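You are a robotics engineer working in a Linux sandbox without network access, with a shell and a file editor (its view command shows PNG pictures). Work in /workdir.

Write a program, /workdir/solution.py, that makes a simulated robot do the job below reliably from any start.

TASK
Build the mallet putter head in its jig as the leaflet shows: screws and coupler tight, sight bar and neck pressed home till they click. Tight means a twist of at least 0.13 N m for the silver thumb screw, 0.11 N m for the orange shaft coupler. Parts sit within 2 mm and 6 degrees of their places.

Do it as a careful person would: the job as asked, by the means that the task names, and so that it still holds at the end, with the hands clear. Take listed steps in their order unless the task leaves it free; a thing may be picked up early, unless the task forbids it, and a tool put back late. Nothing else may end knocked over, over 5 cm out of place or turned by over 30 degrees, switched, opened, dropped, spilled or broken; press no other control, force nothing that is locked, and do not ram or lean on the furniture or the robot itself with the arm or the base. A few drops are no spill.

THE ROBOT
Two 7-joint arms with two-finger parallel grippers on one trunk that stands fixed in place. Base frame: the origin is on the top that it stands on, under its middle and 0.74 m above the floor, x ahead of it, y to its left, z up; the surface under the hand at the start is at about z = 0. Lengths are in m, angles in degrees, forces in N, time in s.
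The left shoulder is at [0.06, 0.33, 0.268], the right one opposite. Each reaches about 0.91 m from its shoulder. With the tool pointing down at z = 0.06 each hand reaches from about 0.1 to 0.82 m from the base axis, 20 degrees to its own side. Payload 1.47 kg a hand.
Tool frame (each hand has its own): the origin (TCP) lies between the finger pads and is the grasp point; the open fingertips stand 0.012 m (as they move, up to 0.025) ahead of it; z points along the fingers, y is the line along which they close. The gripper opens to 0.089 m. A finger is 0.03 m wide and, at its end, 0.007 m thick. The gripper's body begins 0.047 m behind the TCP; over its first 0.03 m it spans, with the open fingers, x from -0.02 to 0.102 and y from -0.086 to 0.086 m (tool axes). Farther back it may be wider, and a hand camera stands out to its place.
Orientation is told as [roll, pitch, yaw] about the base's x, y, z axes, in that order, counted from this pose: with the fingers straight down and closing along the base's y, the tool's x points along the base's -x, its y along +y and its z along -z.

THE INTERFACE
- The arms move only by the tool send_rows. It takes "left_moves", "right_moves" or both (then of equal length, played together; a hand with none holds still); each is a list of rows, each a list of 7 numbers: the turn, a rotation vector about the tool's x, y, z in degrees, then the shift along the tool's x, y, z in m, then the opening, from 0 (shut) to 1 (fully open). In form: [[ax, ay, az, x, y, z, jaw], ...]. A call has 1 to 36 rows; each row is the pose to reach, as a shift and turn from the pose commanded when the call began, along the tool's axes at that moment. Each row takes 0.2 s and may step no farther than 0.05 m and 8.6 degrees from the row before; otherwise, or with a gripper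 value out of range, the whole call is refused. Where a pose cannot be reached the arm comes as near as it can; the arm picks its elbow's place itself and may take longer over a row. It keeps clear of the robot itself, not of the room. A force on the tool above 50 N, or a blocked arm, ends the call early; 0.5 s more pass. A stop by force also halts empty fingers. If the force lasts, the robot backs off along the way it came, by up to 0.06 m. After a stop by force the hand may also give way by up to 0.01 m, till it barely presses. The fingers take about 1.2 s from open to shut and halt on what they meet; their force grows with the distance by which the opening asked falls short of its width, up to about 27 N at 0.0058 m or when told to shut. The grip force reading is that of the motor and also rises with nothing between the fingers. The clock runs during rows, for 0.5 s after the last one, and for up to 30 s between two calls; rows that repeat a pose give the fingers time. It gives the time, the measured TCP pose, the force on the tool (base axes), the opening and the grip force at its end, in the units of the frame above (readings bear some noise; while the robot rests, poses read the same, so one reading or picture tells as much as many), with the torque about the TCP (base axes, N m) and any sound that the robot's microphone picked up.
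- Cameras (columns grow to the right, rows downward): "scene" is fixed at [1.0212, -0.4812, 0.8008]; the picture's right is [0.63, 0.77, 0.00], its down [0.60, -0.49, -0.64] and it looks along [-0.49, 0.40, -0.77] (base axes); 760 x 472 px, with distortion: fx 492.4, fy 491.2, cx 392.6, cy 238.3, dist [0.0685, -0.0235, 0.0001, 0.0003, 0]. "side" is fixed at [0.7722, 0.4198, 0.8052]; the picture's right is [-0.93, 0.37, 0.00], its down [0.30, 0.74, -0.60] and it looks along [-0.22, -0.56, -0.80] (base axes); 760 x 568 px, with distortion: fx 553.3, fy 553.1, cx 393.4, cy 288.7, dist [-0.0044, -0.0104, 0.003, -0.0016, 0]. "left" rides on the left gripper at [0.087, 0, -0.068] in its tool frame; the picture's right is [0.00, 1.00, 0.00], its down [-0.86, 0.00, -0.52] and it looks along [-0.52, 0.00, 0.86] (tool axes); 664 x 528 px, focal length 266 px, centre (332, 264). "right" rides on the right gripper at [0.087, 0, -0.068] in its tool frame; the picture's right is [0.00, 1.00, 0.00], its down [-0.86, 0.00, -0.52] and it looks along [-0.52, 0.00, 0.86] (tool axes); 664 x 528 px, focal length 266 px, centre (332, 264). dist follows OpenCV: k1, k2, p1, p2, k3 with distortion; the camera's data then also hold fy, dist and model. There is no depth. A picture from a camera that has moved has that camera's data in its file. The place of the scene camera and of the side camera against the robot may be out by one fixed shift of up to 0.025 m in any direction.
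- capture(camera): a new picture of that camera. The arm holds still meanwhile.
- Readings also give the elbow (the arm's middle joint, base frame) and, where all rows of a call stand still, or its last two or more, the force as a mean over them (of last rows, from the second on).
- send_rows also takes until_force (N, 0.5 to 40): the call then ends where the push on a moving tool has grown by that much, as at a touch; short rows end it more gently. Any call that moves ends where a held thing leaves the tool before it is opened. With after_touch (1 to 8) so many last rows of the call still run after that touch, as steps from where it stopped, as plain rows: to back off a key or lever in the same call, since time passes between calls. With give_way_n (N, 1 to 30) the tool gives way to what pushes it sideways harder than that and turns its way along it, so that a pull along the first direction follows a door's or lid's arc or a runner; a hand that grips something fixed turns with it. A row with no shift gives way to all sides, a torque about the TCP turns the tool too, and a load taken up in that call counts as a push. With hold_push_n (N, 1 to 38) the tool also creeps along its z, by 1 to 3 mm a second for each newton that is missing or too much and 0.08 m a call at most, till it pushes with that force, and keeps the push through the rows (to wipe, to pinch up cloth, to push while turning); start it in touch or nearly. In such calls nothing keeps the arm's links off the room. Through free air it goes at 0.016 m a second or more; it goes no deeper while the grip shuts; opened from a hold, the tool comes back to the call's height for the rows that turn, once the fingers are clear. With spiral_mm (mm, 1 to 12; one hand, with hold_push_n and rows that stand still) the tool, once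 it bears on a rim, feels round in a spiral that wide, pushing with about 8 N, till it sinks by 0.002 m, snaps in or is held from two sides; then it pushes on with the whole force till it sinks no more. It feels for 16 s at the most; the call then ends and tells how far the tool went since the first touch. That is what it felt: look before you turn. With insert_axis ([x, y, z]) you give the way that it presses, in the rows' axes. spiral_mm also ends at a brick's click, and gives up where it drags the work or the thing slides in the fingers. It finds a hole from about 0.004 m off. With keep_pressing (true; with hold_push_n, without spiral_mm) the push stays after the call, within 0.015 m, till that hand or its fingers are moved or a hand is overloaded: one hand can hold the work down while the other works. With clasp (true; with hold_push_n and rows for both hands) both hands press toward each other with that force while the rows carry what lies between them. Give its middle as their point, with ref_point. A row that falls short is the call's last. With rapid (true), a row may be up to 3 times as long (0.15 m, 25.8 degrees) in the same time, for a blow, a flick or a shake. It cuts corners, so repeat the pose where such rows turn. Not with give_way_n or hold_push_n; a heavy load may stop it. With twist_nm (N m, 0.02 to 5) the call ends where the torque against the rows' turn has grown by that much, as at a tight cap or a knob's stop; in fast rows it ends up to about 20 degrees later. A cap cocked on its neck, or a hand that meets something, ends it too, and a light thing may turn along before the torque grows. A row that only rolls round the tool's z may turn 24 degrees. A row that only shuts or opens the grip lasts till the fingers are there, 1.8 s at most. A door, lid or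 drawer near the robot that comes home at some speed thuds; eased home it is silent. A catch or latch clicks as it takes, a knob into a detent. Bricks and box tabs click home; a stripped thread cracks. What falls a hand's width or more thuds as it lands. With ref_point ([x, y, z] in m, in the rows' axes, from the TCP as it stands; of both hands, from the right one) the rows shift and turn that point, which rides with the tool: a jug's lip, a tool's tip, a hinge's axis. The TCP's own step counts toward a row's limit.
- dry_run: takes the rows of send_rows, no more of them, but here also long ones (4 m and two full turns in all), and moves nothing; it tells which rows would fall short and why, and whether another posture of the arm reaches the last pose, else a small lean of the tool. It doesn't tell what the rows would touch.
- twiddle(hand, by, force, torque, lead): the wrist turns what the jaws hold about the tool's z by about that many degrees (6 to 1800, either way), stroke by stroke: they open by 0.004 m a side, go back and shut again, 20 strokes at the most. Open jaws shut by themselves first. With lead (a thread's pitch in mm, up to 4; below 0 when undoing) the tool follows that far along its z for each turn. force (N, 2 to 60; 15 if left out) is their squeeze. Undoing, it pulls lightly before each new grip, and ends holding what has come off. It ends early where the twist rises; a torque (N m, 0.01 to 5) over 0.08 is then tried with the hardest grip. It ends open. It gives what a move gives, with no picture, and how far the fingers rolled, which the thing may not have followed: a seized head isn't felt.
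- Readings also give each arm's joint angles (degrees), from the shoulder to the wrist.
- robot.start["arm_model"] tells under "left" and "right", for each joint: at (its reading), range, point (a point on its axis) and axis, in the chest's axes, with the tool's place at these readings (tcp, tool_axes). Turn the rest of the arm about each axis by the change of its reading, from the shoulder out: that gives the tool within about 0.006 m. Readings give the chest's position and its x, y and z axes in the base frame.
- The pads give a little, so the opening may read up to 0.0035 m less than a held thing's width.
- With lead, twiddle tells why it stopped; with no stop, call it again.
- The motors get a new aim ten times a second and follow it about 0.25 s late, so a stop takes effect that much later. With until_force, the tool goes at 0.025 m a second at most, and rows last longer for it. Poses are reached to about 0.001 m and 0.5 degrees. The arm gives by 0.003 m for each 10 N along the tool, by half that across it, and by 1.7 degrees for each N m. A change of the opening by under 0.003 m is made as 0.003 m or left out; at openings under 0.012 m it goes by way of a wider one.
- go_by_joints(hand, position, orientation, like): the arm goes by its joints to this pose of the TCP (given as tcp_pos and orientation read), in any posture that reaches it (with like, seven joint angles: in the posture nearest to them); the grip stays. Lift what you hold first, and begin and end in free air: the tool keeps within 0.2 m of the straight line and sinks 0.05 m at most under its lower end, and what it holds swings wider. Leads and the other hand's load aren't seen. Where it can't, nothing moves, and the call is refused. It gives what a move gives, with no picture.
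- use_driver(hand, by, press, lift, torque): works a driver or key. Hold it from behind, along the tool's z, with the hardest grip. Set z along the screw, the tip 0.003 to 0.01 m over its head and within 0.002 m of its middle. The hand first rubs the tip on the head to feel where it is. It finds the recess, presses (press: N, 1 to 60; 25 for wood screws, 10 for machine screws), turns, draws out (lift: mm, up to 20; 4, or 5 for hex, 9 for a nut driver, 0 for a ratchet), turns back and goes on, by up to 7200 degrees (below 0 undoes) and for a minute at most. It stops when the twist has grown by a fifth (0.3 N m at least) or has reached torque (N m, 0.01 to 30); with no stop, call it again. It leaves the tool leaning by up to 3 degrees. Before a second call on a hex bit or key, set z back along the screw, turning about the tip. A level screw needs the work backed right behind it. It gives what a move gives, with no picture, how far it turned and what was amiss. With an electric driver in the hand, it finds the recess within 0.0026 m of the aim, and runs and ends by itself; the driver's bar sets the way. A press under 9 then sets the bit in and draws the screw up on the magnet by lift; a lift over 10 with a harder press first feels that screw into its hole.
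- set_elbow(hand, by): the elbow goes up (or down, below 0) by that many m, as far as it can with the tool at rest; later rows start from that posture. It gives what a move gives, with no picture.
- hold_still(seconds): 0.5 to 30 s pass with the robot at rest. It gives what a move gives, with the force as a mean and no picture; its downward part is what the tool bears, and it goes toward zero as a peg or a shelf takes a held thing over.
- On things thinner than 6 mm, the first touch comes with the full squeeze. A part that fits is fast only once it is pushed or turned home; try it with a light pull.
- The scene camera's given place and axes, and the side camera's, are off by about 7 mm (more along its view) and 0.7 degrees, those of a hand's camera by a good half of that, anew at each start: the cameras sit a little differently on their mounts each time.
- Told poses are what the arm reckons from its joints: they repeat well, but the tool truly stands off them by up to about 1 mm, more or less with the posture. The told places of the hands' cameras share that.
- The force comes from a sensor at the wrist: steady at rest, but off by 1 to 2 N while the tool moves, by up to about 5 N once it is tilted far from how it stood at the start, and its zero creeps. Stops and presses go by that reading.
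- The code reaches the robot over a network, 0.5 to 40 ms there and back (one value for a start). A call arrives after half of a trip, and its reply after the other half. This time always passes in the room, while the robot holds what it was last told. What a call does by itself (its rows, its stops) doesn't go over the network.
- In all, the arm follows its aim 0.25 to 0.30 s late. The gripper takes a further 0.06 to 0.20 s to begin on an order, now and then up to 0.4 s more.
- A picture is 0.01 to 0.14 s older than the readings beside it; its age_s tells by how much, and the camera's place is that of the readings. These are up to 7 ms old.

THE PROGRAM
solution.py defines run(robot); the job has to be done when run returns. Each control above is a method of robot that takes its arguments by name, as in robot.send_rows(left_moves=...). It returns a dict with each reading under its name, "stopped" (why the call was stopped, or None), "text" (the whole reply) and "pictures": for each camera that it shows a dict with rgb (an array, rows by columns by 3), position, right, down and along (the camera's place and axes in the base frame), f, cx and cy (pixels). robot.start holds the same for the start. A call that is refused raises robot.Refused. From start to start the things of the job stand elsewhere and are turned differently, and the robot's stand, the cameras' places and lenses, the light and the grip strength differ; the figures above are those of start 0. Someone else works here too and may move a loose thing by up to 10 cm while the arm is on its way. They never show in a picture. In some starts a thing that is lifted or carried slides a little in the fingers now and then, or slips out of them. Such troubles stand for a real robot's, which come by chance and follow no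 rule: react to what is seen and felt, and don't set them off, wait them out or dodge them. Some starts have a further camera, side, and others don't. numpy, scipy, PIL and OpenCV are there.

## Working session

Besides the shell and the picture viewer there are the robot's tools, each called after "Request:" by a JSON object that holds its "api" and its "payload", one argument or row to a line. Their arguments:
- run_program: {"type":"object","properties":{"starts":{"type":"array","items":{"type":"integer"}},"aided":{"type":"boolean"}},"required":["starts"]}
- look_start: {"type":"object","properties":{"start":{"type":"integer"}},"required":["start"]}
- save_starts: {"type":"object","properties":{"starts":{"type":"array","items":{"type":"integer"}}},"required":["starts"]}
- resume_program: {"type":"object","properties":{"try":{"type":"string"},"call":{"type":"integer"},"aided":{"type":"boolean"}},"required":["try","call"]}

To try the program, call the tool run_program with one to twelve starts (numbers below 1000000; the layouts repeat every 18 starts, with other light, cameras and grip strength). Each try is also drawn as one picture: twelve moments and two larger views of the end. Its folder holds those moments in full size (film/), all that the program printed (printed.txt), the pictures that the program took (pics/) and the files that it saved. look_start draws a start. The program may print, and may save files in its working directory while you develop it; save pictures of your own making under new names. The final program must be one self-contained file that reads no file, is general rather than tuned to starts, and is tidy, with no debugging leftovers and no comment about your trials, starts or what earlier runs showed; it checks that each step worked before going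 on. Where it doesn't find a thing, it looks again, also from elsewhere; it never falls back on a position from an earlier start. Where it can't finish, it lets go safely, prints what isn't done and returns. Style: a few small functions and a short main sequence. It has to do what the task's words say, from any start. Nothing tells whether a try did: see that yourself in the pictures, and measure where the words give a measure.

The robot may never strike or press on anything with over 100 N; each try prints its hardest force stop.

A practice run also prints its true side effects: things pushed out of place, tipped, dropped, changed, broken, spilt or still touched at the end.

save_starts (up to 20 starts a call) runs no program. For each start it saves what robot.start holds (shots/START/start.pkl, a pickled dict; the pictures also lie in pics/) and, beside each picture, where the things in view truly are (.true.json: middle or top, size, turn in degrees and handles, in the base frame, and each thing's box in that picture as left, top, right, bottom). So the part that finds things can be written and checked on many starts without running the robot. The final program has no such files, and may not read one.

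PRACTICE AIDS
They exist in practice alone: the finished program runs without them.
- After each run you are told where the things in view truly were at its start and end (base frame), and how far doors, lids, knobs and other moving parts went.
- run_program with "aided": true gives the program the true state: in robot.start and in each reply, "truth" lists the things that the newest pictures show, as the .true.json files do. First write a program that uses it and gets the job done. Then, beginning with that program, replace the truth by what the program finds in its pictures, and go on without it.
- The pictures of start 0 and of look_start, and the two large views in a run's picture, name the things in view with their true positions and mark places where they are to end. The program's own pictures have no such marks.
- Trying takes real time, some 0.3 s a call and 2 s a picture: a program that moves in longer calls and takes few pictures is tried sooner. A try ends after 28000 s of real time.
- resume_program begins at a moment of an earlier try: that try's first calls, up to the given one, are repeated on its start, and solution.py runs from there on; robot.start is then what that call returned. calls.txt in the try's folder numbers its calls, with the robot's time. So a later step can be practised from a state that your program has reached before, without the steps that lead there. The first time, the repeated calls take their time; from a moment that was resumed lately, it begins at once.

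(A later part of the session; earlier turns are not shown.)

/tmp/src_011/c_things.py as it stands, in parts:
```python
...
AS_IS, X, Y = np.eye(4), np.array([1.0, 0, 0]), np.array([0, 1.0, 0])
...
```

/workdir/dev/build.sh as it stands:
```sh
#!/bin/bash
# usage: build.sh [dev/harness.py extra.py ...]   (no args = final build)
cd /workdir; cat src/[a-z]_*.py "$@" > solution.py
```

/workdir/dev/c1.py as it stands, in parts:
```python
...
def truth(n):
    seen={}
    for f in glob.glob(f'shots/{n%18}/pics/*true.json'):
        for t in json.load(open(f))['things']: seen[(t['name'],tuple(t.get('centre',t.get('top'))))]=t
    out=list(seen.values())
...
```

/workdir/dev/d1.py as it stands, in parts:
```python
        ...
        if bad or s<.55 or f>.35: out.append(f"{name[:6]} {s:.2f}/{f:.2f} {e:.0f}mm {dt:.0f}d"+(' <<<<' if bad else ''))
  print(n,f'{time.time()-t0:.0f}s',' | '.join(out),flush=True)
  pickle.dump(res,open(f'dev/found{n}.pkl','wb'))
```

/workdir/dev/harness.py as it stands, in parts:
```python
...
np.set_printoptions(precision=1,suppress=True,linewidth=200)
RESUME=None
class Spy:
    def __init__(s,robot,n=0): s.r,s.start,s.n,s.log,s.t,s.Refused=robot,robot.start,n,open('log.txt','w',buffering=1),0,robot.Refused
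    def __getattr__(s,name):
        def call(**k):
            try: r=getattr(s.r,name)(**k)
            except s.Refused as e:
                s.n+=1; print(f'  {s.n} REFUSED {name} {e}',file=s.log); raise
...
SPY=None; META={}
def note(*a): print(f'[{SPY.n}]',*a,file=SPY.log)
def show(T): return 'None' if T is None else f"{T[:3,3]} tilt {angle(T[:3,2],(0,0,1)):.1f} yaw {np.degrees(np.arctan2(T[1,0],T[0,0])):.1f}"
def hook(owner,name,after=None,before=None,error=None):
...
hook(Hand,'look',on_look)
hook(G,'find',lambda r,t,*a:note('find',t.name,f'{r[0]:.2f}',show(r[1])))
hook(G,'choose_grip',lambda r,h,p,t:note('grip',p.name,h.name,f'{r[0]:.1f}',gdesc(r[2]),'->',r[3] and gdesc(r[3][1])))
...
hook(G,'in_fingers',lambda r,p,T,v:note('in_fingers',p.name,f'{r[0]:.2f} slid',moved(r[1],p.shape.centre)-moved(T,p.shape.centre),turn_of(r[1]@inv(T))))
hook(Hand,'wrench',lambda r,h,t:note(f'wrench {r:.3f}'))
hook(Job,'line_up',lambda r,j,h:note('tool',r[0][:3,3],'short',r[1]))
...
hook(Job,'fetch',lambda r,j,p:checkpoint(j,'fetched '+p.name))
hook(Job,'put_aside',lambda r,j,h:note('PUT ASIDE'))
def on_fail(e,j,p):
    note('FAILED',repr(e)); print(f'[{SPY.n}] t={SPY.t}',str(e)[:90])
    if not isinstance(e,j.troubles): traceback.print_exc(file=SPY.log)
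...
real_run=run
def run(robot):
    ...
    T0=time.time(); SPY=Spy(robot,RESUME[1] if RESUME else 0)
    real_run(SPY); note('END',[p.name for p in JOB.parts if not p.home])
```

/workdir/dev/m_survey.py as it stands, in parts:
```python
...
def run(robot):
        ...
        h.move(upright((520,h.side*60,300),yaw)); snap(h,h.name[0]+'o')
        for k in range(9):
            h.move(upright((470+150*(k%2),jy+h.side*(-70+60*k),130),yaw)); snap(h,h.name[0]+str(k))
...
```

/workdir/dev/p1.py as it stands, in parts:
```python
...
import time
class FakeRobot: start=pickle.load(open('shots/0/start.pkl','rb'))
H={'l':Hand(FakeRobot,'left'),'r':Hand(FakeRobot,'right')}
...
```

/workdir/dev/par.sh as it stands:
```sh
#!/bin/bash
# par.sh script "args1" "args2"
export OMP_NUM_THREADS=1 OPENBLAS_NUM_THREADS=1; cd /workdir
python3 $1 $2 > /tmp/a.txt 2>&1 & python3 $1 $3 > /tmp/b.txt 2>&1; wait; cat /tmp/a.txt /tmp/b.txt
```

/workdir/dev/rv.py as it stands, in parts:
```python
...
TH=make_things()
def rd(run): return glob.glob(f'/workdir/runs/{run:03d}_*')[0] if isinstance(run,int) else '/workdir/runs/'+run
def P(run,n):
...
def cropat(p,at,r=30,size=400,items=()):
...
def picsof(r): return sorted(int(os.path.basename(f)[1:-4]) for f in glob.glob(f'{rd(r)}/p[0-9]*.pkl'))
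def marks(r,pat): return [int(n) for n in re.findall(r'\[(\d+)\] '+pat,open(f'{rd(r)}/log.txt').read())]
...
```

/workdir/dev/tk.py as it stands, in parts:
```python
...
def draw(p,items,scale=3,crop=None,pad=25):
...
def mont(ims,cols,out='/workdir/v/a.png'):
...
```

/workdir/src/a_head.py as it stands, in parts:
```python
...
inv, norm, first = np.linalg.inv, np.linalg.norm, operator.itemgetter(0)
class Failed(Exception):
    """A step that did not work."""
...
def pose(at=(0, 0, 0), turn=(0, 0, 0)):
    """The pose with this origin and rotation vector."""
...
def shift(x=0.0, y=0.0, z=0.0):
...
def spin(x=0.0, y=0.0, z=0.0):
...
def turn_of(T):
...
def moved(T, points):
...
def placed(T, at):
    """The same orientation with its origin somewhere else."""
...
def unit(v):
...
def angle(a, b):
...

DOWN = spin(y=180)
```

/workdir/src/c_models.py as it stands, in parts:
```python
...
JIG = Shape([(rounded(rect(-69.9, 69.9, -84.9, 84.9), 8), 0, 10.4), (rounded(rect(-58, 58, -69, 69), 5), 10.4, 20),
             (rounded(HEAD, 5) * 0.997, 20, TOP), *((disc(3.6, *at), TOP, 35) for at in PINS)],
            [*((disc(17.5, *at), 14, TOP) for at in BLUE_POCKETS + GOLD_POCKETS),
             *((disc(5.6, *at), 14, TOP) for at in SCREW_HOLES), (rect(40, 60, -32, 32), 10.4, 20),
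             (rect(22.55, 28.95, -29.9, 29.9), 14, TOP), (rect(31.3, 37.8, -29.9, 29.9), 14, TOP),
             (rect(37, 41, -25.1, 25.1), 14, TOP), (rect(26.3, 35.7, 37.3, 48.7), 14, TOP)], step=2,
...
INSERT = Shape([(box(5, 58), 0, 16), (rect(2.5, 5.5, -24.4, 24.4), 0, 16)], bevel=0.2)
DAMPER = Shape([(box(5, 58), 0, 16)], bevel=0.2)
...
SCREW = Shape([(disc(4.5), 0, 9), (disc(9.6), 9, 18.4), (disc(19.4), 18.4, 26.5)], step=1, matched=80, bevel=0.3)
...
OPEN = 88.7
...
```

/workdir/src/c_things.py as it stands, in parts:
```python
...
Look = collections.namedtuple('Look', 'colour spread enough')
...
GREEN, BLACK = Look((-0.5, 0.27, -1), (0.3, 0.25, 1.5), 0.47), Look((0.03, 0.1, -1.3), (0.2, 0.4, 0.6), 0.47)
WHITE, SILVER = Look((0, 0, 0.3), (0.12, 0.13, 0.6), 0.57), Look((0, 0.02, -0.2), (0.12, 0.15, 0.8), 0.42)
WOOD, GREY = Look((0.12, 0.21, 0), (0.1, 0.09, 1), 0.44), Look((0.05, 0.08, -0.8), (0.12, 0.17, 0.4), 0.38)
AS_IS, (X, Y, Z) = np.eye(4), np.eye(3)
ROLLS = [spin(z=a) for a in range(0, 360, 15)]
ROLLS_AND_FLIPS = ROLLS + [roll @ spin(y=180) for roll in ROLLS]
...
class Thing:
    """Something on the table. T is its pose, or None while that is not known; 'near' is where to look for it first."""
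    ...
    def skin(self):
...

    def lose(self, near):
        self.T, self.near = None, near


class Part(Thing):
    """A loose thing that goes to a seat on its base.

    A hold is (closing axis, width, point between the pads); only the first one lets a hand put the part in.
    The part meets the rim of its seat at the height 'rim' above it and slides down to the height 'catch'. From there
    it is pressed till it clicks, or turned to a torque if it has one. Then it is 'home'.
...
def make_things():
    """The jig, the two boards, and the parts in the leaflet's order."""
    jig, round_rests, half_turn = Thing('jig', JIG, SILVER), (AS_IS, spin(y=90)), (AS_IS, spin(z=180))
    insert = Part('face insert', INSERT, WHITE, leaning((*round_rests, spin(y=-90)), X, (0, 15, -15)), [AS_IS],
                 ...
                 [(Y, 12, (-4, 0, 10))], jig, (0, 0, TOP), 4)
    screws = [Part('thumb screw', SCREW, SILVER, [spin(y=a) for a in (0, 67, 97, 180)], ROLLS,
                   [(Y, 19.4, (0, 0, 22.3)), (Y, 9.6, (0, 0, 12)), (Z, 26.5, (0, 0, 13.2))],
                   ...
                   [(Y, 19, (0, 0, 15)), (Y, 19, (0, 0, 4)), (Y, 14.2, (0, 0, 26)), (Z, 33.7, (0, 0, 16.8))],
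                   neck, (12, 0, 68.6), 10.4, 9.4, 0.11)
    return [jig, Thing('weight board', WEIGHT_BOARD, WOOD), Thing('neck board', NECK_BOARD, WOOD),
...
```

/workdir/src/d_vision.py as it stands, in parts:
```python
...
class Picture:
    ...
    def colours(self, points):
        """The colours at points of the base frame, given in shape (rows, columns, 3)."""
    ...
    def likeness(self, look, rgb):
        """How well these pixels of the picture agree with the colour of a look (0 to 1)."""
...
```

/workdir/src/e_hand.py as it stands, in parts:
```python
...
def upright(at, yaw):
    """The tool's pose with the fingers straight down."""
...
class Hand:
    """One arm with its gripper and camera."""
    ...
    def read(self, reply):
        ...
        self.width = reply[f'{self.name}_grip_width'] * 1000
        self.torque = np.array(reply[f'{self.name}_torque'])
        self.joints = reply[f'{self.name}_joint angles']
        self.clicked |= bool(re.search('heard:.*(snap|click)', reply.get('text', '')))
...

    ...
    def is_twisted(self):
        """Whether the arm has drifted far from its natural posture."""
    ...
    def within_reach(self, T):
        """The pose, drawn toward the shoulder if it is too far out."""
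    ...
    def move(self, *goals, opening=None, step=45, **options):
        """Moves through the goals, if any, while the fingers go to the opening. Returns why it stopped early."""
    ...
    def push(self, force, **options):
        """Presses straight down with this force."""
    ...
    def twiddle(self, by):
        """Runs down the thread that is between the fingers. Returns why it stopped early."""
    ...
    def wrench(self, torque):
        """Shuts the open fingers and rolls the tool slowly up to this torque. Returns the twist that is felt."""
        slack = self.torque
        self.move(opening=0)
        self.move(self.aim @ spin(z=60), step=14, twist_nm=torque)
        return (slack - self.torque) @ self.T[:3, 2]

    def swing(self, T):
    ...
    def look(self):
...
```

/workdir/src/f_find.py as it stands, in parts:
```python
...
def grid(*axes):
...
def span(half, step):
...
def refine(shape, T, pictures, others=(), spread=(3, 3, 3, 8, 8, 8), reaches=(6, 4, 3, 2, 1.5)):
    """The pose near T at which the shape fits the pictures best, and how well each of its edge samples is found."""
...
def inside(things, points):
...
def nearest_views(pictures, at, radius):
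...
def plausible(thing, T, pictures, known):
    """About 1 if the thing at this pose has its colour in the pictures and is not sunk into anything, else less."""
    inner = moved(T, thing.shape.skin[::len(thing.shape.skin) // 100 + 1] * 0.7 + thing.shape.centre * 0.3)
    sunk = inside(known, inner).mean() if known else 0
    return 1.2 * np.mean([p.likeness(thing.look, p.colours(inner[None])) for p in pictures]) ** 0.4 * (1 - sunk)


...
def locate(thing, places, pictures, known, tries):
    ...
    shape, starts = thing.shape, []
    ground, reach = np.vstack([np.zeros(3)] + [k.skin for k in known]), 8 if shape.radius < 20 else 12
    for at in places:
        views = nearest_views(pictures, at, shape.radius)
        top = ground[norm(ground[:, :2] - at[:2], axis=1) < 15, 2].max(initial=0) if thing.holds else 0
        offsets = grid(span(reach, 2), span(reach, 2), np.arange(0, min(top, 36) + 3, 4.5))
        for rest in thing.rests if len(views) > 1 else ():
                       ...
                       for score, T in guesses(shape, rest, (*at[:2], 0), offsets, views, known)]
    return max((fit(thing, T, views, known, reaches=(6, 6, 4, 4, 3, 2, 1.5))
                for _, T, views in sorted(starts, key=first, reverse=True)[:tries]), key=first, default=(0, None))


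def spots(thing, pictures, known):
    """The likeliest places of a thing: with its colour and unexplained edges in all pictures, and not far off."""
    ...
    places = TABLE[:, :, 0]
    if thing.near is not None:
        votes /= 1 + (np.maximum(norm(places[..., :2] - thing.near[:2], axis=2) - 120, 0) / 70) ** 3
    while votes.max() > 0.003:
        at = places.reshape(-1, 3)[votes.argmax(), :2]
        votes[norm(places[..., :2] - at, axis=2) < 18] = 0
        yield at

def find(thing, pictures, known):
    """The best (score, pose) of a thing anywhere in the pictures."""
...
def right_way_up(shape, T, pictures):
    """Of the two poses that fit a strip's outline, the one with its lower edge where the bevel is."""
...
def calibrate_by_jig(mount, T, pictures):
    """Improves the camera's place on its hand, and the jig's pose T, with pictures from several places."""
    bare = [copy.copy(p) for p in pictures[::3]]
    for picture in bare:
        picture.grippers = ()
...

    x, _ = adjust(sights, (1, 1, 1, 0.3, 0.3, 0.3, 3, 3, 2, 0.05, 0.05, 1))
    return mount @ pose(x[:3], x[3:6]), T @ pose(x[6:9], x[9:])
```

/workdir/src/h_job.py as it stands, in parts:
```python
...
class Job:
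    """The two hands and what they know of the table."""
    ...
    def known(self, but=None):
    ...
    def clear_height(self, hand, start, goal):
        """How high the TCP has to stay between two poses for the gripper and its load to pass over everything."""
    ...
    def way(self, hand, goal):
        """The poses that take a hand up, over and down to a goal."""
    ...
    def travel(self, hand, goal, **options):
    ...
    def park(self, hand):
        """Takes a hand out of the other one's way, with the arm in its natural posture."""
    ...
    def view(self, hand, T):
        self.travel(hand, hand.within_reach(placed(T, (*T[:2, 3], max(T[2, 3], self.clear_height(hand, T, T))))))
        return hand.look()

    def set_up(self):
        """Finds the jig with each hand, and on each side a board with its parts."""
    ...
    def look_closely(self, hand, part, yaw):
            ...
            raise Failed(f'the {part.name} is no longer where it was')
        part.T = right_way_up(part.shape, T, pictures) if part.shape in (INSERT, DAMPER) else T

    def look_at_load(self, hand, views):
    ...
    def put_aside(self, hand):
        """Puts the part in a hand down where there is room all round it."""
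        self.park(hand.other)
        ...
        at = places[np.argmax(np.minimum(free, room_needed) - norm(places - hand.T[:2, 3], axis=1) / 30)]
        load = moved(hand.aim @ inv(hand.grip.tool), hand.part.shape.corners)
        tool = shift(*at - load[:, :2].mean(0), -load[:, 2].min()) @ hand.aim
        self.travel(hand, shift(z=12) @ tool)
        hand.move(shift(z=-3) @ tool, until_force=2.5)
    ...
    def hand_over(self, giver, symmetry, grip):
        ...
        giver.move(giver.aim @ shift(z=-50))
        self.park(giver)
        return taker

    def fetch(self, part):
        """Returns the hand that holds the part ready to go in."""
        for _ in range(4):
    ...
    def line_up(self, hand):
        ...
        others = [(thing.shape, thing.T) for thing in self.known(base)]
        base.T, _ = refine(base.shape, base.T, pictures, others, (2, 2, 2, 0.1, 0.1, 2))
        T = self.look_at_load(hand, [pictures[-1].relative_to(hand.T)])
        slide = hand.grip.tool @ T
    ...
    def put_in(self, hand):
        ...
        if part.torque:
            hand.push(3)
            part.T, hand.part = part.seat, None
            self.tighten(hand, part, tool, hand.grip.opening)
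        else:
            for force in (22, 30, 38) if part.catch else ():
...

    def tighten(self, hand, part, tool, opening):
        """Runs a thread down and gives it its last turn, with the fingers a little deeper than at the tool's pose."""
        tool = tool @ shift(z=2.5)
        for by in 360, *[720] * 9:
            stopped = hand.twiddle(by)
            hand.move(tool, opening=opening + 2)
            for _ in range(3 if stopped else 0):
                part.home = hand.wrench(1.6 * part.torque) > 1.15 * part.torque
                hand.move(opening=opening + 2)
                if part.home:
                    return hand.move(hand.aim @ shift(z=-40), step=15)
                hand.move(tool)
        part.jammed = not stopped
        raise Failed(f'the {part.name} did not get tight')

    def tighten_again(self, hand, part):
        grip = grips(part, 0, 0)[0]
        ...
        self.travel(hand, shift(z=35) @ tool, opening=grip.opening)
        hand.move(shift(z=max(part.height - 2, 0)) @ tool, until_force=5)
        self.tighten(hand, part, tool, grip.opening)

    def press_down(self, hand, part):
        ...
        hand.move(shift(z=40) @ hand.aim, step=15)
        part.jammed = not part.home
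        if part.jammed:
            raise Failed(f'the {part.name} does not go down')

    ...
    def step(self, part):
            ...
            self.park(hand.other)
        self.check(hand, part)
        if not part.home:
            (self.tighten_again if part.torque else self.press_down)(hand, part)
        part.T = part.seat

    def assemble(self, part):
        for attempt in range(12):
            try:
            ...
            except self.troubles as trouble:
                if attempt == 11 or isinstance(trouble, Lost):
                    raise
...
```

```bash
cd /workdir; cp -r src /tmp/src_012; python3 - <<'EOF'
def sub(f,a,b):
    s=open(f).read(); assert s.count(a)==1,(f,a,s.count(a)); open(f,'w').write(s.replace(a,b))
sub('src/a_head.py',"""DOWN = spin(y=180)
""","""def levelled(T):
    \"\"\"The pose turned by the least angle that brings one of its axes upright.\"\"\"
    up = max((*T[:3, :3].T, *-T[:3, :3].T), key=lambda axis: axis[2])
    return placed(pose(turn=unit(np.cross(up, Z)) * angle(up, Z)) @ T, T[:3, 3])


AS_IS, DOWN, (X, Y, Z) = np.eye(4), spin(y=180), np.eye(3)
""")
sub('src/c_things.py',"AS_IS, (X, Y, Z) = np.eye(4), np.eye(3)\n","")
sub('src/c_things.py',"neck, (12, 0, 68.6), 10.4, 9.4, 0.11)","neck, (12, 0, 68.6), 10.4, 5.5, 0.11)")
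sub('src/e_hand.py','''        """Shuts the open fingers and rolls the tool slowly up to this torque. Returns the twist that is felt."""
        slack = self.torque
        self.move(opening=0)
        self.move(self.aim @ spin(z=60), step=14, twist_nm=torque)
        return (slack - self.torque) @ self.T[:3, 2]
''','''        """Gives what lies between the open fingers one slow stroke. Returns whether the twist rose to the torque."""
        start, opening = self.aim, self.opening
        self.move(opening=0)
        stopped = self.move(self.aim @ spin(z=45), step=8, twist_nm=torque)
        self.move(opening=opening)
        self.move(start)
        return 'torque' in (stopped or '')
''')
sub('src/e_hand.py',"        self.torque = np.array(reply[f'{self.name}_torque'])\n","")
sub('src/f_find.py','''    """Improves the camera's place on its hand, and the jig's pose T, with pictures from several places."""
    bare = [copy.copy(p) for p in pictures[::3]]
''','''    """Improves the camera's place on its hand, and the jig's pose T on the table, with pictures from all round."""
    T, bare = levelled(placed(T, (*T[:2, 3], 0))), [copy.copy(p) for p in pictures[::3]]
''')
sub('src/f_find.py',"(1, 1, 1, 0.3, 0.3, 0.3, 3, 3, 2, 0.05, 0.05, 1))","(1, 1, 1, 0.3, 0.3, 0.3, 3, 3, 0.1, 0.02, 0.02, 1))")
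f='src/h_job.py'
sub(f,'''        self.travel(hand, hand.within_reach(placed(T, (*T[:2, 3], max(T[2, 3], self.clear_height(hand, T, T))))))
        return hand.look()
''','''        """A picture from this pose of the tool, or from as near to it as is safe."""
        T = hand.within_reach(placed(T, (*T[:2, 3], max(T[2, 3], self.clear_height(hand, T, T)))))
        if hand.move(*self.way(hand, T), opening=None if hand.part else OPEN):
            raise Failed(f'the {hand.name} hand was stopped')
        return hand.look()
''')
sub(f,'''        part.T = right_way_up(part.shape, T, pictures) if part.shape in (INSERT, DAMPER) else T
''','''        if np.radians(norm(turn_of(levelled(T) @ inv(T)))) * part.shape.radius < 1.2:
            T = levelled(T @ pose(part.shape.centre)) @ pose(-part.shape.centre)
        part.T = right_way_up(part.shape, T, pictures) if part.shape in (INSERT, DAMPER) else T
''')
sub(f,'''        """Puts the part in a hand down where there is room all round it."""''','''        """Puts the part in a hand down, level, where there is room all round it."""''')
sub(f,'''        load = moved(hand.aim @ inv(hand.grip.tool), hand.part.shape.corners)
        tool = shift(*at - load[:, :2].mean(0), -load[:, 2].min()) @ hand.aim
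''','''        T = levelled(hand.aim @ inv(hand.grip.tool))
        load = moved(T, hand.part.shape.corners)
        tool = shift(*at - load[:, :2].mean(0), -load[:, 2].min()) @ T @ hand.grip.tool
''')
sub(f,'''        self.park(giver)
        return taker
''','''        self.park(giver)
        if taker.is_twisted():
            self.park(taker)
        return taker
''')
sub(f,'''        base.T, _ = refine(base.shape, base.T, pictures, others, (2, 2, 2, 0.1, 0.1, 2))
''','''        T, _ = refine(base.shape, base.T, pictures, others, (2, 2, 1, 0.1, 0.1, 2))
        base.T = levelled(placed(T, (*T[:2, 3], base.T[2, 3])))
''')
sub(f,'''            hand.push(3)
            part.T, hand.part = part.seat, None
            self.tighten(hand, part, tool, hand.grip.opening)
''','''            part.T, hand.part = part.seat, None
            self.tighten(hand, part, tool, hand.grip.opening)
''')
s=open(f).read(); a=s.index("    def tighten(self"); b=s.index("    def tighten_again")
s=s[:a]+'''    def tighten(self, hand, part, tool, opening):
        """Runs the held thread down and tightens it with strokes that may slip, then proves it with a lighter one."""
        hand.push(3)
        for count, by in enumerate((360, 720, 720, 720, 720)):
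            stopped = hand.twiddle(by)
            hand.move(tool @ shift(z=2.5), opening=opening + 2)
            if stopped or count > 2:
                part.home = any(hand.wrench(factor * part.torque) for factor in (1.6, 1.6, 1.6, 1.05))
            if part.home:
                return hand.move(hand.aim @ shift(z=-40), step=15)
        raise Failed(f'the {part.name} did not get tight')

'''+s[b:]
open(f,'w').write(s)
sub(f,'''        hand.move(shift(z=max(part.height - 2, 0)) @ tool, until_force=5)
''','''        hand.move(shift(z=max(part.height - 2, 0)) @ tool, until_force=5)
        hand.move(opening=0)
''')
sub(f,'''        part.jammed = not part.home
        if part.jammed:
''','''        if not part.home:
            part.jammed = not part.catch
''')
sub(f,'''        self.check(hand, part)
        if not part.home:
''','''        if not (part.home and part.catch):
            self.check(hand, part)
        if not part.home:
''')
sub(f,"range(12):","range(9):"); sub(f,"attempt == 11","attempt == 8")
f='dev/harness.py'
sub(f,"hook(Hand,'wrench',lambda r,h,t:note(f'wrench {r:.3f}'))","hook(Hand,'wrench',lambda r,h,t:note(f'wrench {t:.3f}',r))")
sub(f,"        def call(**k):\n","        def call(**k):\n            if time.time()-T0>LIMIT or len(FAILS)>MAXFAIL: note('END by limit'); raise SystemExit('dev limit')\n")
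sub(f,"RESUME=None\n","RESUME=None; LIMIT=3900; MAXFAIL=5; FAILS=[]\n")
sub(f,"    note('FAILED',repr(e));","    FAILS.append(e); note('FAILED',repr(e));")
sub(f,"    real_run(SPY); note('END',[p.name for p in JOB.parts if not p.home])","""    try: real_run(SPY)
    except SystemExit as e: print(e)
    import resource; note('END',[p.name for p in JOB.parts if not p.home],f'real {time.time()-T0:.0f} rss',resource.getrusage(0).ru_maxrss//1024)""")
sub(f,"hook(Job,'put_aside'","hook(G,'calibrate_by_jig',lambda r,m,T,p:note('calibrated',(inv(m)@r[0])[:3,3],turn_of(inv(m)@r[0]).round(2).tolist(),show(r[1])))\nhook(Job,'put_aside'")
EOF
dev/build.sh dev/harness.py; python3 -c "import solution"; awk 'length>120{print FILENAME":"FNR": "length}' src/*.py
cat > dev/t.py <<'EOF'
exec(open('/workdir/dev/rv.py').read())
for r in sys.argv[1:]:
    r='012_start'+r
    ns=picsof(r); tj=None
    for m in marks(r,'find jig'):
        k=ns.index(m); ps=[P(r,n) for n in ns[k-1:k+5]]
        mount=ps[2].mount; white=ps[2].white
        for p in ps: p.mount=mount; p.white=white
        tj=[t for p in ps for t in p.truth if t['name']=='putter jig'][0]
        s,T=find(TH[0],ps[:2],[])
        M,J=calibrate_by_jig(mount,T,ps)
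        old=P(r,ns[k+5]).mount
        print(r,ps[0].hand,tj['centre'],show(J),'mount change',(inv(mount)@M)[:3,3],turn_of(inv(mount)@M),'vs old',(inv(old)@M)[:3,3],turn_of(inv(old)@M))
EOF
timeout 550 dev/par.sh dev/t.py "0 3 4" "9 12 17"
```

```text
012_start0 right [0.53, -0.06, 0.01] [529.91 -60.2    0.06] tilt 0.0 yaw -0.0 mount change [ 0.2   0.15 -0.41] [-0.01  0.26  0.6 ] vs old [-0.13  0.05  0.  ] [0.04 0.08 0.02]
012_start0 left [0.53, -0.06, 0.01] [529.86 -59.99  -0.11] tilt 0.0 yaw 0.0 mount change [-0.43  0.55 -0.33] [0.28 0.27 0.07] vs old [-0.1   0.17 -0.16] [0.05 0.15 0.16]
012_start3 right [0.53, 0.04, 0.01] [529.92  40.32  -0.11] tilt 0.0 yaw 0.2 mount change [-0.3  -0.14  0.04] [-0.1   0.05 -0.2 ] vs old [ 0.01 -0.04 -0.02] [-0.04 -0.01 -0.01]
012_start3 left [0.53, 0.04, 0.01] [530.12  39.99  -0.02] tilt 0.0 yaw 0.0 mount change [-0.45  0.04  0.  ] [ 0.02  0.22 -0.03] vs old [-0.06  0.05 -0.02] [0.02 0.05 0.03]
012_start4 right [0.53, 0.14, 0.01] [529.57 161.66  -0.07] tilt 0.0 yaw -0.1 mount change [ 0.27 -0.19  0.06] [-0.12 -0.12  0.02] vs old [-0.08  0.41 -0.18] [ 0.22 -0.   -0.09]
012_start4 left [0.53, 0.14, 0.01] [530.32 140.42   0.04] tilt 0.0 yaw -0.1 mount change [ 0.17  0.47 -0.14] [ 0.26 -0.08  0.  ] vs old [-0.03  0.1  -0.02] [0.06 0.02 0.01]
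012_start9 right [0.48, -0.06, 0.01] [479.66 -59.4   -0.03] tilt 0.0 yaw 0.1 mount change [-0.17 -0.54  0.25] [-0.32  0.   -0.17] vs old [ 0.08 -0.1   0.02] [-0.07 -0.06 -0.03]
012_start9 left [0.48, -0.06, 0.01] [479.05 -60.42  -0.08] tilt 0.0 yaw -0.1 mount change [ 0.38 -0.24  0.06] [-0.2  -0.08  0.21] vs old [-0.07  0.1  -0.15] [0.   0.06 0.05]
012_start12 right [0.53, 0.04, 0.01] [529.87  39.28  -0.14] tilt 0.0 yaw -0.0 mount change [ 0.09 -0.18  0.09] [-0.13 -0.1  -0.1 ] vs old [ 0.06 -0.06 -0.03] [-0.07 -0.04 -0.01]
012_start12 left [0.53, 0.04, 0.01] [530.15  40.07   0.13] tilt 0.0 yaw 0.1 mount change [ 0.13 -0.06  0.12] [ 0.01 -0.05  0.03] vs old [-0.04 -0.03  0.1 ] [0.03 0.03 0.02]
012_start17 right [0.48, 0.04, 0.01] [479.98  40.62  -0.05] tilt 0.0 yaw 0.1 mount change [ 0.11  0.46 -1.37] [-0.31 -0.09 -0.06] vs old [-0.03  0.83 -1.5 ] [-0.08 -0.01 -0.07]
012_start17 left [0.48, 0.04, 0.01] [479.86  39.97  -0.03] tilt 0.0 yaw -0.0 mount change [-0.46  0.33 -0.14] [0.19 0.29 0.13] vs old [-0.24  0.21 -0.11] [0.12 0.16 0.08]
```

```bash
cd /workdir; cat > dev/t.py <<'EOF'
exec(open('/workdir/dev/rv.py').read())
r='012_start4'; ns=picsof(r); m=marks(r,'find jig')[0]
k=ns.index(m); ps=[P(r,n) for n in ns[k-1:k+5]]
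mount=ps[2].mount; white=ps[2].white
for p in ps: p.mount=mount; p.white=white
f0=fit
def fit(*a,**k):
    r=f0(*a,**k); print('  ',f'{r[0]:.2f}',show(a[1]),'->',show(r[1])); return r
print(list(itertools.islice(spots(TH[0],ps[:2],[]),8)))
s,T=find(TH[0],ps[:2],[]); print(s,show(T))
mont([draw(p,[(JIG,T)],1.2) for p in ps[:2]],2)
EOF
timeout 100 python3 dev/t.py
```

```text
[array([540, 192]), array([520, 188]), array([560, 192]), array([540, 172]), array([528, 208]), array([548, 212]), array([560, 172]), array([520, 168])]
   1.01 [528. 176.   0.] tilt 0.0 yaw 2.0 -> [528.73 173.1   -2.12] tilt 0.8 yaw 0.1
   0.87 [530. 180.   0.] tilt 0.0 yaw -2.0 -> [528.65 180.62  -2.1 ] tilt 1.0 yaw 0.2
   0.87 [528. 180.   0.] tilt 0.0 yaw 2.0 -> [528.64 180.71  -2.07] tilt 0.9 yaw 0.2
   0.64 [526. 176.   0.] tilt 0.0 yaw -6.0 -> [526.12 174.09  -1.21] tilt 1.9 yaw -6.0
   0.53 [548. 186.   0.] tilt 0.0 yaw -96.0 -> [547.59 187.36  -1.8 ] tilt 3.7 yaw -101.1
   0.50 [548. 188.   0.] tilt 0.0 yaw -84.0 -> [546.92 186.68   1.36] tilt 1.9 yaw -83.9
   1.13 [530. 156.   0.] tilt 0.0 yaw 0.0 -> [528.84 157.71  -1.18] tilt 0.7 yaw -0.1
   1.15 [530. 160.   0.] tilt 0.0 yaw -2.0 -> [528.88 162.39  -0.77] tilt 1.8 yaw -0.1
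   0.94 [530. 164.   0.] tilt 0.0 yaw 180.0 -> [529.09 162.65  -1.08] tilt 2.0 yaw 179.9
   0.88 [530. 166.   0.] tilt 0.0 yaw 178.0 -> [529.1  166.43  -1.38] tilt 1.2 yaw 179.9
   0.64 [548. 162.   0.] tilt 0.0 yaw 96.0 -> [548.59 161.27  -0.06] tilt 2.3 yaw 96.1
   0.65 [556. 166.   0.] tilt 0.0 yaw -8.0 -> [554.67 165.15   0.01] tilt 1.7 yaw -8.4
   1.12 [529.18 155.95   0.  ] tilt 0.0 yaw 0.0 -> [528.84 157.75  -1.19] tilt 0.7 yaw -0.1
   0.76 [525.18 149.95   0.  ] tilt 0.0 yaw 8.0 -> [526.82 148.37  -2.98] tilt 4.2 yaw 4.6
1.1516688212740747 [528.88 162.39  -0.77] tilt 1.8 yaw -0.1
```

```bash
cd /workdir; python3 - <<'EOF'
def sub(f,a,b):
    s=open(f).read(); assert s.count(a)==1,(f,a,s.count(a)); open(f,'w').write(s.replace(a,b))
f='src/f_find.py'
sub(f,"""    ground, reach = np.vstack([np.zeros(3)] + [k.skin for k in known]), 8 if shape.radius < 20 else 12
""","""    ground = np.vstack([np.zeros(3)] + [k.skin for k in known])
    around = span(8, 2) if shape.radius < 20 else span(12, 2) if shape.radius < 90 else span(36, 3)
""")
sub(f,"grid(span(reach, 2), span(reach, 2), np.arange","grid(around, around, np.arange")
sub(f,"votes[norm(places[..., :2] - at, axis=2) < 18] = 0","votes[norm(places[..., :2] - at, axis=2) < max(18, thing.shape.radius / 2.5 - 10)] = 0")
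sub('src/c_things.py',"Thing('jig', JIG, SILVER)","Thing('jig', JIG, SILVER._replace(enough=0.55))")
sub('src/c_things.py',"""    jig, round_rests, half_turn = Thing('jig', JIG, SILVER._replace(enough=0.55)), (AS_IS, spin(y=90)), (AS_IS, spin(z=180))
""","""    jig = Thing('jig', JIG, SILVER._replace(enough=0.55))
    round_rests, half_turn = (AS_IS, spin(y=90)), (AS_IS, spin(z=180))
""")
EOF
cat > dev/replay.py <<'EOF'
# replays set_up on saved pictures of runs: python3 dev/replay.py 012_start4 ...
exec(open('/workdir/dev/rv.py').read())
import json,time
class FakeRobot:
    start=pickle.load(open('shots/0/start.pkl','rb')); Refused=KeyError
Hand.move=Hand.swing=Job.park=lambda *a,**k:None
def truths(n):
    seen={}
    for f in glob.glob(f'shots/{n%18}/pics/*true.json'):
        for t in json.load(open(f))['things']: seen[(t['name'],tuple(t.get('centre',t.get('top'))))]=t
    return list(seen.values())
f0=find
def find(thing,pictures,known):
    t0=time.time(); s,T=f0(thing,pictures,known); word=thing.name.split()[-1] if 'weight' not in thing.name or 'board' in thing.name else thing.name.split()[0]
    if 'board' in thing.name: word=thing.name
    c=[np.array(t['centre'])*1e3 for t in TR if word in t['name'] and ('board' in word)==('board' in t['name'])]
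    e=min([norm((x-moved(T,thing.shape.centre))[:2]) for x in c],default=-1) if T is not None else 99
    print(f"{thing.name.replace('thumb ','').replace(' weight','')} {s:.2f}"+(f' ERR{e:.0f}' if e>(3 if thing.name!='neck' else 8) else '')+(f' {time.time()-t0:.0f}s' if time.time()-t0>8 else ''),end='; ',flush=True); return s,T
for r in sys.argv[1:]:
    ns=iter(picsof(r)); TR=truths(int(r.split('start')[1])); print('\n'+r,end=': ')
    for n in picsof(r)[:26]:
        for t in pickle.load(open(f'{rd(r)}/p{n}.pkl','rb')).get('truth') or []: TR.append(t)
    def view(job,hand,T):
        p=P(r,next(ns)); assert p.hand==hand.name; p.mount,p.white=hand.mount,hand.white; return p
    Job.view=view; Job.search=lambda j,t:print('MISSING',t.name,end='; ')
    job=Job(FakeRobot)
    try: job.set_up()
    except AssertionError: print('out of step')
    pickle.dump([t.T for t in job.things],open(f'dev/setup_{r}.pkl','wb'))
EOF
timeout 570 dev/par.sh dev/replay.py "012_start0 012_start3 012_start4 011_start2 011_start5 011_start0" "012_start9 012_start12 012_start17 011_start3 011_start12 011_start17"
```

```text
012_start0: jig 1.32; weight board 1.61; crown 1.48; damper 1.68; blue 1.76; blue 1.57; gold 1.61; gold 1.14; face insert 1.11 10s; jig 1.54; neck board 1.52; neck 1.38; ferrule 1.45; coupler 1.69; sight bar 1.41; screw 1.42; screw 1.33; 
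012_start3: jig 1.64; weight board 1.48; crown 1.52; damper 1.86; blue 1.85; blue 1.74; gold 1.65; gold 1.55; face insert 1.35; jig 1.50; neck board 1.59; neck 1.35; ferrule 1.71; coupler 1.59; sight bar 1.28; screw 1.39; screw 1.34; 
012_start4: jig 1.36; weight board 1.52; crown 1.79; damper 1.80; blue 1.64; blue 1.44; gold 1.67; gold 1.46; face insert 1.21; jig 1.45; neck board 1.56; neck 1.30; ferrule 1.17; coupler 1.48; sight bar 1.17; screw 1.52; screw 1.44; 
011_start2: jig 1.47; weight board 1.37; crown 1.55; damper 1.82; blue 1.71; blue 1.60; gold 1.59; gold 1.55; face insert 1.18; jig 1.43; neck board 1.52; neck 1.42; ferrule 1.58; coupler 1.79; sight bar 1.59; screw 1.55; screw 1.34; 
011_start5: jig 1.44; weight board 1.63; crown 1.68; damper 1.73; blue 1.69; blue 1.61; gold 1.57; gold 1.58; face insert 1.32; jig 1.48; neck board 1.56; neck 1.60; ferrule 1.59; coupler 1.74; sight bar 1.65; screw 1.79; screw 1.44; 
011_start0: jig 1.26; weight board 1.57; crown 1.54; damper 1.66; blue 1.73; blue 1.61; gold 1.60; gold 1.16; face insert 1.19; jig 1.60; neck board 1.49; neck 1.38; ferrule 1.38; coupler 1.70; sight bar 1.39; screw 1.36; screw 1.32; 
012_start9: jig 1.47; weight board 1.45; crown 1.39; damper 1.75; blue 1.82; blue 1.82; gold 1.56; gold 1.38; face insert 1.28; jig 1.38; neck board 1.41; neck 1.60; ferrule 1.42; coupler 1.53; sight bar 1.16; screw 1.41; screw 1.35; 
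012_start12: jig 1.47; weight board 1.45; crown 1.63; damper 1.86; blue 1.61; blue 1.31; gold 1.47; gold 1.41; face insert 1.31; jig 1.45; neck board 1.48; neck 1.34; ferrule 1.49; coupler 1.69; sight bar 1.56; screw 1.17; screw 1.11; 
012_start17: jig 1.60; weight board 1.66; crown 1.59; damper 1.86; blue 1.78; blue 1.73; gold 1.82; gold 1.64; face insert 1.72; jig 1.24; neck board 1.27; neck 1.27; ferrule 1.27; coupler 1.48; sight bar 1.38; screw 1.14 ERR124; screw 1.07; 
011_start3: jig 1.62; weight board 1.48; crown 1.61; damper 1.94; blue 1.85; blue 1.79; gold 1.67; gold 1.58; face insert 1.40; jig 1.53; neck board 1.61; neck 1.35; ferrule 1.69; coupler 1.57; sight bar 1.30; screw 1.46; screw 1.22; 
011_start12: jig 1.48; weight board 1.52; crown 1.64; damper 1.83; blue 1.58; blue 1.43; gold 1.51; gold 1.39; face insert 1.19; jig 1.41; neck board 1.43; neck 1.30; ferrule 1.53; coupler 1.75; sight bar 1.55; screw 1.19; screw 1.13; 
011_start17: jig 1.52; weight board 1.62; crown 1.62; damper 1.87; blue 1.82; blue 1.70; gold 1.86; gold 1.64; face insert 1.70; jig 1.20; neck board 1.24; neck 1.25; ferrule 1.21; coupler 1.39; sight bar 1.20; screw 1.10; screw 0.97; 
```

```bash
cd /workdir; grep -E 'find thumb' runs/012_start17/log.txt | head -3; cat > dev/t.py <<'EOF'
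exec(open('/workdir/dev/rv.py').read())
r='012_start17'; Ts=pickle.load(open(f'dev/setup_{r}.pkl','rb')); ns=picsof(r)[19:26]; ps=[P(r,n) for n in ns]; ims=[]
for k in (10,11):
    c=moved(Ts[k],SCREW.centre); print(show(Ts[k]),c)
    for p in nearest_views(ps,c,19): ims.append(cropat(p,c,40,380,[(SCREW,Ts[k])]))
    while len(ims)%4: ims.append(ims[0]*0)
c=np.array([497,204,19.]); 
for p in nearest_views(ps,c,19): ims.append(cropat(p,c,40,380))
mont(ims,4)
EOF
timeout 100 python3 dev/t.py
```

```text
[57] find thumb screw 1.27 [490.2  85.1   5.8] tilt 10.1 yaw 116.2
[57] find thumb screw 1.06 [590.2 202.8  20.9] tilt 96.5 yaw 7.9
[488.25  79.97   6.25] tilt 4.4 yaw 116.1 [489.27  79.99  19.46]
[590.62 203.01  21.13] tilt 96.7 yaw 8.4 [577.77 200.17  19.6 ]
```

View /workdir/v/a.png

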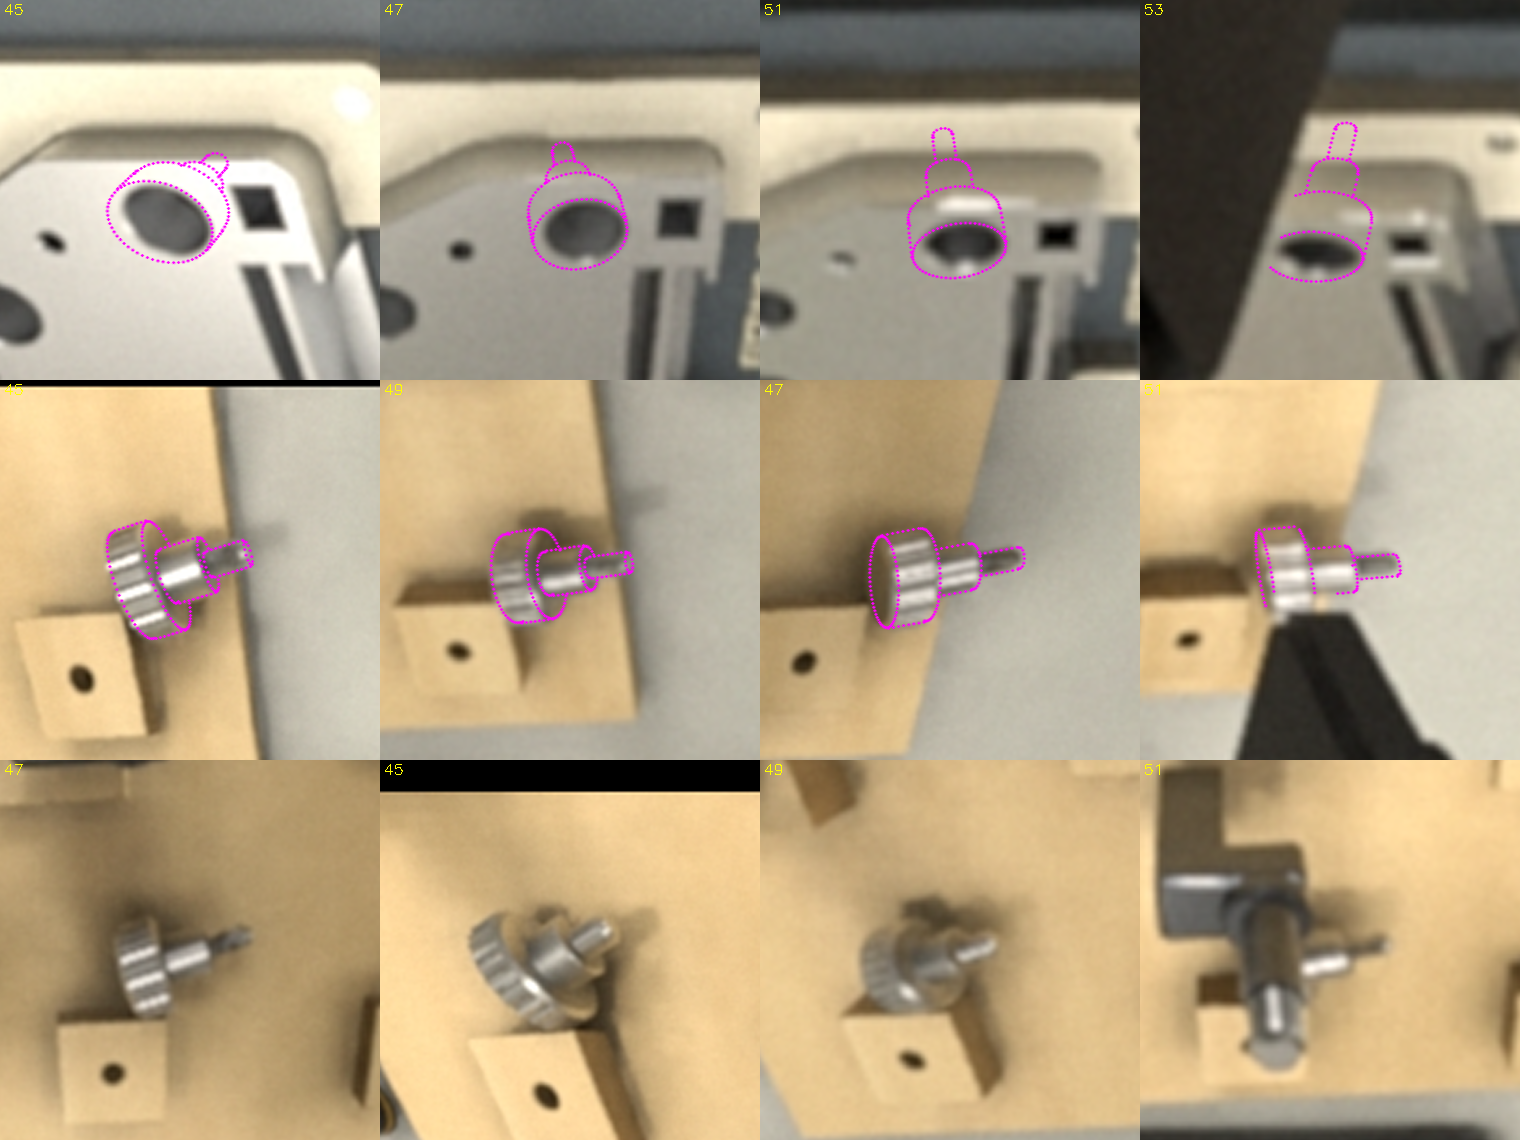

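```bash
cd /workdir; python3 - <<'EOF'
def sub(f,a,b):
    s=open(f).read(); assert s.count(a)==1,(f,a,s.count(a)); open(f,'w').write(s.replace(a,b))
f='src/f_find.py'
sub(f,"""    inner = moved(T, thing.shape.skin[::len(thing.shape.skin) // 100 + 1] * 0.7 + thing.shape.centre * 0.3)
    sunk = inside(known, inner).mean() if known else 0
    return 1.2 * np.mean([p.likeness(thing.look, p.colours(inner[None])) for p in pictures]) ** 0.4 * (1 - sunk)
""","""    skin = moved(T, thing.shape.skin[::len(thing.shape.skin) // 200 + 1])
    inner = 0.7 * skin + 0.3 * moved(T, thing.shape.centre)
    colour = np.mean([p.likeness(thing.look, p.colours(inner[None])) for p in pictures])
    sunk = inside(known, skin[:, None] + 3 * np.array([X, Y, Z, -X, -Y, -Z])).all(1).mean()
    return 1.2 * colour ** 0.4 * np.exp(-12 * sunk)
""")
sub('src/c_things.py',"WOOD, GREY =","SHINY = Look((0.04, 0.07, -0.3), (0.14, 0.18, 0.8), 0.42)\nWOOD, GREY =")
sub('src/c_things.py',"SCREW, SILVER,","SCREW, SHINY,")
sub('src/c_things.py',"SILVER._replace(enough=0.55)","SILVER")
sub('src/c_things.py',"(0.12, 0.15, 0.8), 0.42)","(0.12, 0.15, 0.8), 0.55)")
sub('dev/replay.py',"    pickle.dump([t.T","""    for name,pics in ((10,LAST[-7:]),(12,LAST[-7:]),(3,LAST[6:13])):
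        t=copy.copy(job.things[name]); t.near=None; s,T=f0(t,pics,job.known()); print(f'FALSE {t.name[-6:]} {s:.2f}',np.int32(T[:3,3]) if s>.8 else '',end='; ')
    pickle.dump([t.T""")
sub('dev/replay.py',"hand.mount,hand.white; return p","hand.mount,hand.white; LAST.append(p); return p")
sub('dev/replay.py',"    Job.view=view;","    LAST=[]; Job.view=view;")
EOF
timeout 575 dev/par.sh dev/replay.py "012_start0 012_start3 012_start4 011_start2 011_start5" "012_start9 012_start12 012_start17 011_start17"
```

```text
012_start0: jig 1.32; weight board 1.60; crown 1.49; damper 1.68; blue 1.72; blue 1.54; gold 1.60; gold 1.13; face insert 1.18; jig 1.53; neck board 1.52; neck 1.39; ferrule 1.45; coupler 1.70; screw 1.37; screw 1.29; sight bar 1.40; FALSE  screw 0.86 [583 -30   8]; FALSE ht bar 0.85 [331 -28  19]; FALSE insert 0.88 [ 364 -115    3]; 
012_start3: jig 1.64; weight board 1.49; crown 1.53; damper 1.86; blue 1.84; blue 1.71; gold 1.63; gold 1.56; face insert 1.34; jig 1.51; neck board 1.59; neck 1.35; ferrule 1.67; coupler 1.60; screw 1.41; screw 1.32; sight bar 1.20; FALSE  screw 0.87 [567  42  22]; FALSE ht bar 0.80 ; FALSE insert 1.02 [354  68   1]; 
012_start4: jig 1.36; weight board 1.54; crown 1.80; damper 1.80; blue 1.63; blue 1.43; gold 1.67; gold 1.45; face insert 1.24; jig 1.47; neck board 1.54; neck 1.31; ferrule 1.17; coupler 1.49; screw 1.42; screw 1.41; sight bar 1.35; FALSE  screw 1.06 [335 317   3]; FALSE ht bar 0.93 [338 207   8]; FALSE insert 0.89 [326 -75  -1]; 
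011_start2: jig 1.47; weight board 1.38; crown 1.56; damper 1.82; blue 1.70; blue 1.58; gold 1.58; gold 1.55; face insert 1.18; jig 1.45; neck board 1.50; neck 1.42; ferrule 1.57; coupler 1.79; screw 1.53; screw 1.43; sight bar 1.54; FALSE  screw 0.88 [337 259  11]; FALSE ht bar 0.84 [323 207  12]; FALSE insert 0.66 ; 
011_start5: jig 1.43; weight board 1.62; crown 1.69; damper 1.73; blue 1.68; blue 1.58; gold 1.58; gold 1.57; face insert 1.32; jig 1.49; neck board 1.55; neck 1.60; ferrule 1.59; coupler 1.73; screw 1.49; screw 1.64; sight bar 1.64; FALSE  screw 0.91 [537  77  19]; FALSE ht bar 1.61 [573 375   9]; FALSE insert 0.85 [ 343 -144   -2]; 
012_start9: jig 1.48; weight board 1.46; crown 1.40; damper 1.75; blue 1.82; blue 1.80; gold 1.54; gold 1.37; face insert 1.28; jig 1.37; neck board 1.40; neck 1.58; ferrule 1.43; coupler 1.52; screw 1.34; screw 1.29; sight bar 1.34; FALSE  screw 0.84 [509  -4  20]; FALSE ht bar 1.34 [539 159   9]; FALSE insert 0.60 ; 
012_start12: jig 1.46; weight board 1.45; crown 1.65; damper 1.86; blue 1.60; blue 1.33; gold 1.46; gold 1.42; face insert 1.31; jig 1.45; neck board 1.47; neck 1.35; ferrule 1.47; coupler 1.70; screw 1.23; screw 1.19; sight bar 1.55; FALSE  screw 0.92 [575 -22  20]; FALSE ht bar 0.77 ; FALSE insert 0.77 ; 
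012_start17: jig 1.60; weight board 1.66; crown 1.59; damper 1.85; blue 1.77; blue 1.70; gold 1.82; gold 1.62; face insert 1.72; jig 1.24; neck board 1.26; neck 1.26; ferrule 1.24; coupler 1.48; screw 1.06; screw 1.06; sight bar 1.37; FALSE  screw 0.90 [531 -18  28]; FALSE ht bar 0.63 ; FALSE insert 0.61 ; 
011_start17: jig 1.51; weight board 1.62; crown 1.63; damper 1.87; blue 1.83; blue 1.68; gold 1.87; gold 1.62; face insert 1.70; jig 1.20; neck board 1.24; neck 1.25; ferrule 1.18; coupler 1.39; screw 1.09; screw 1.08; sight bar 1.19; FALSE  screw 0.79 ; FALSE ht bar 0.61 ; FALSE insert 0.95 [ 601 -230   11]; 
```

```bash
cd /workdir; python3 - <<'EOF'
def sub(f,a,b):
    s=open(f).read(); assert s.count(a)==1,(f,a,s.count(a)); open(f,'w').write(s.replace(a,b))
f='src/f_find.py'
sub(f,"""    return 1.2 * colour ** 0.4 * np.exp(-12 * sunk)
""","""    return 1.2 * colour ** 0.4 * np.exp(-12 * sunk) * (1 - inside(known, inner).mean())
""")
sub(f,"""    return max((fit(thing, T, views, known, reaches=(6, 6, 4, 4, 3, 2, 1.5))
                for _, T, views in sorted(starts, key=first, reverse=True)[:tries]), key=first, default=(0, None))
""","""    fits = [fit(thing, T, views, known, reaches=(6, 6, 4, 4, 3, 2, 1.5))
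            for _, T, views in sorted(starts, key=first, reverse=True)[:tries]]
    return max(((score * (0.85 + 0.15 * thing.nearness(T[:3, 3])), T) for score, T in fits), key=first,
               default=(0, None))
""")
sub(f,"""    if thing.near is not None:
        votes /= 1 + (np.maximum(norm(places[..., :2] - thing.near[:2], axis=2) - 120, 0) / 70) ** 3
""","""    votes *= thing.nearness(places)
""")
f='src/c_things.py'
sub(f,"""    def lose(self, near):
        self.T, self.near = None, near
""","""    def lose(self, near):
        self.T, self.near = None, near

    def nearness(self, places):
        \"\"\"1 where a lost thing is expected, falling toward 0 far from there.\"\"\"
        if self.T is not None or self.near is None:
            return 1
        return 1 / (1 + (np.maximum(norm(places[..., :2] - self.near[:2], axis=-1) - 120, 0) / 70) ** 3)
""")
sub(f,"(0.04, 0.07, -0.3)","(0.04, 0.07, -0.25)")
sub('dev/replay.py',"t.near=None; s,T","t.T=None; s,T")
EOF
timeout 575 dev/par.sh dev/replay.py "012_start4 011_start5" "012_start17 012_start3"; dev/build.sh dev/harness.py; python3 -c "import solution"
```

```text
012_start4: jig 1.36; weight board 1.54; crown 1.79; damper 1.80; blue 1.63; blue 1.43; gold 1.67; gold 1.45; face insert 1.19; jig 1.47; neck board 1.54; neck 1.31; ferrule 1.17; coupler 1.49; sight bar 1.13 11s; screw 1.43; screw 1.40; FALSE  screw 0.87 [582 168   8]; FALSE ht bar 0.71 ; FALSE insert 0.63 ; 
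011_start5: jig 1.43; weight board 1.62; crown 1.68; damper 1.73; blue 1.64; blue 1.58; gold 1.58; gold 1.57; face insert 1.32; jig 1.49; neck board 1.55; neck 1.59; ferrule 1.59; coupler 1.73; sight bar 1.64; screw 1.55; screw 1.49; FALSE  screw 0.91 [515 204  26]; FALSE ht bar 1.59 [573 375   9]; FALSE insert 0.86 [ 346 -133    9]; 
012_start17: jig 1.60; weight board 1.66; crown 1.59; damper 1.79; blue 1.74; blue 1.70; gold 1.76; gold 1.62; face insert 1.72; jig 1.24; neck board 1.26; neck 1.26; ferrule 1.24; coupler 1.48; sight bar 1.37; screw 1.07; screw 1.06; FALSE  screw 0.74 ; FALSE ht bar 0.63 ; FALSE insert 0.87 [ 589 -233   18]; 
012_start3: jig 1.64; weight board 1.49; crown 1.53; damper 1.86; blue 1.84; blue 1.71; gold 1.62; gold 1.56; face insert 1.29; jig 1.51; neck board 1.59; neck 1.35; ferrule 1.67; coupler 1.60; sight bar 1.27; screw 1.41; screw 1.33; FALSE  screw 0.81 [500 370  23]; FALSE ht bar 0.71 ; FALSE insert 0.79 ; 
```

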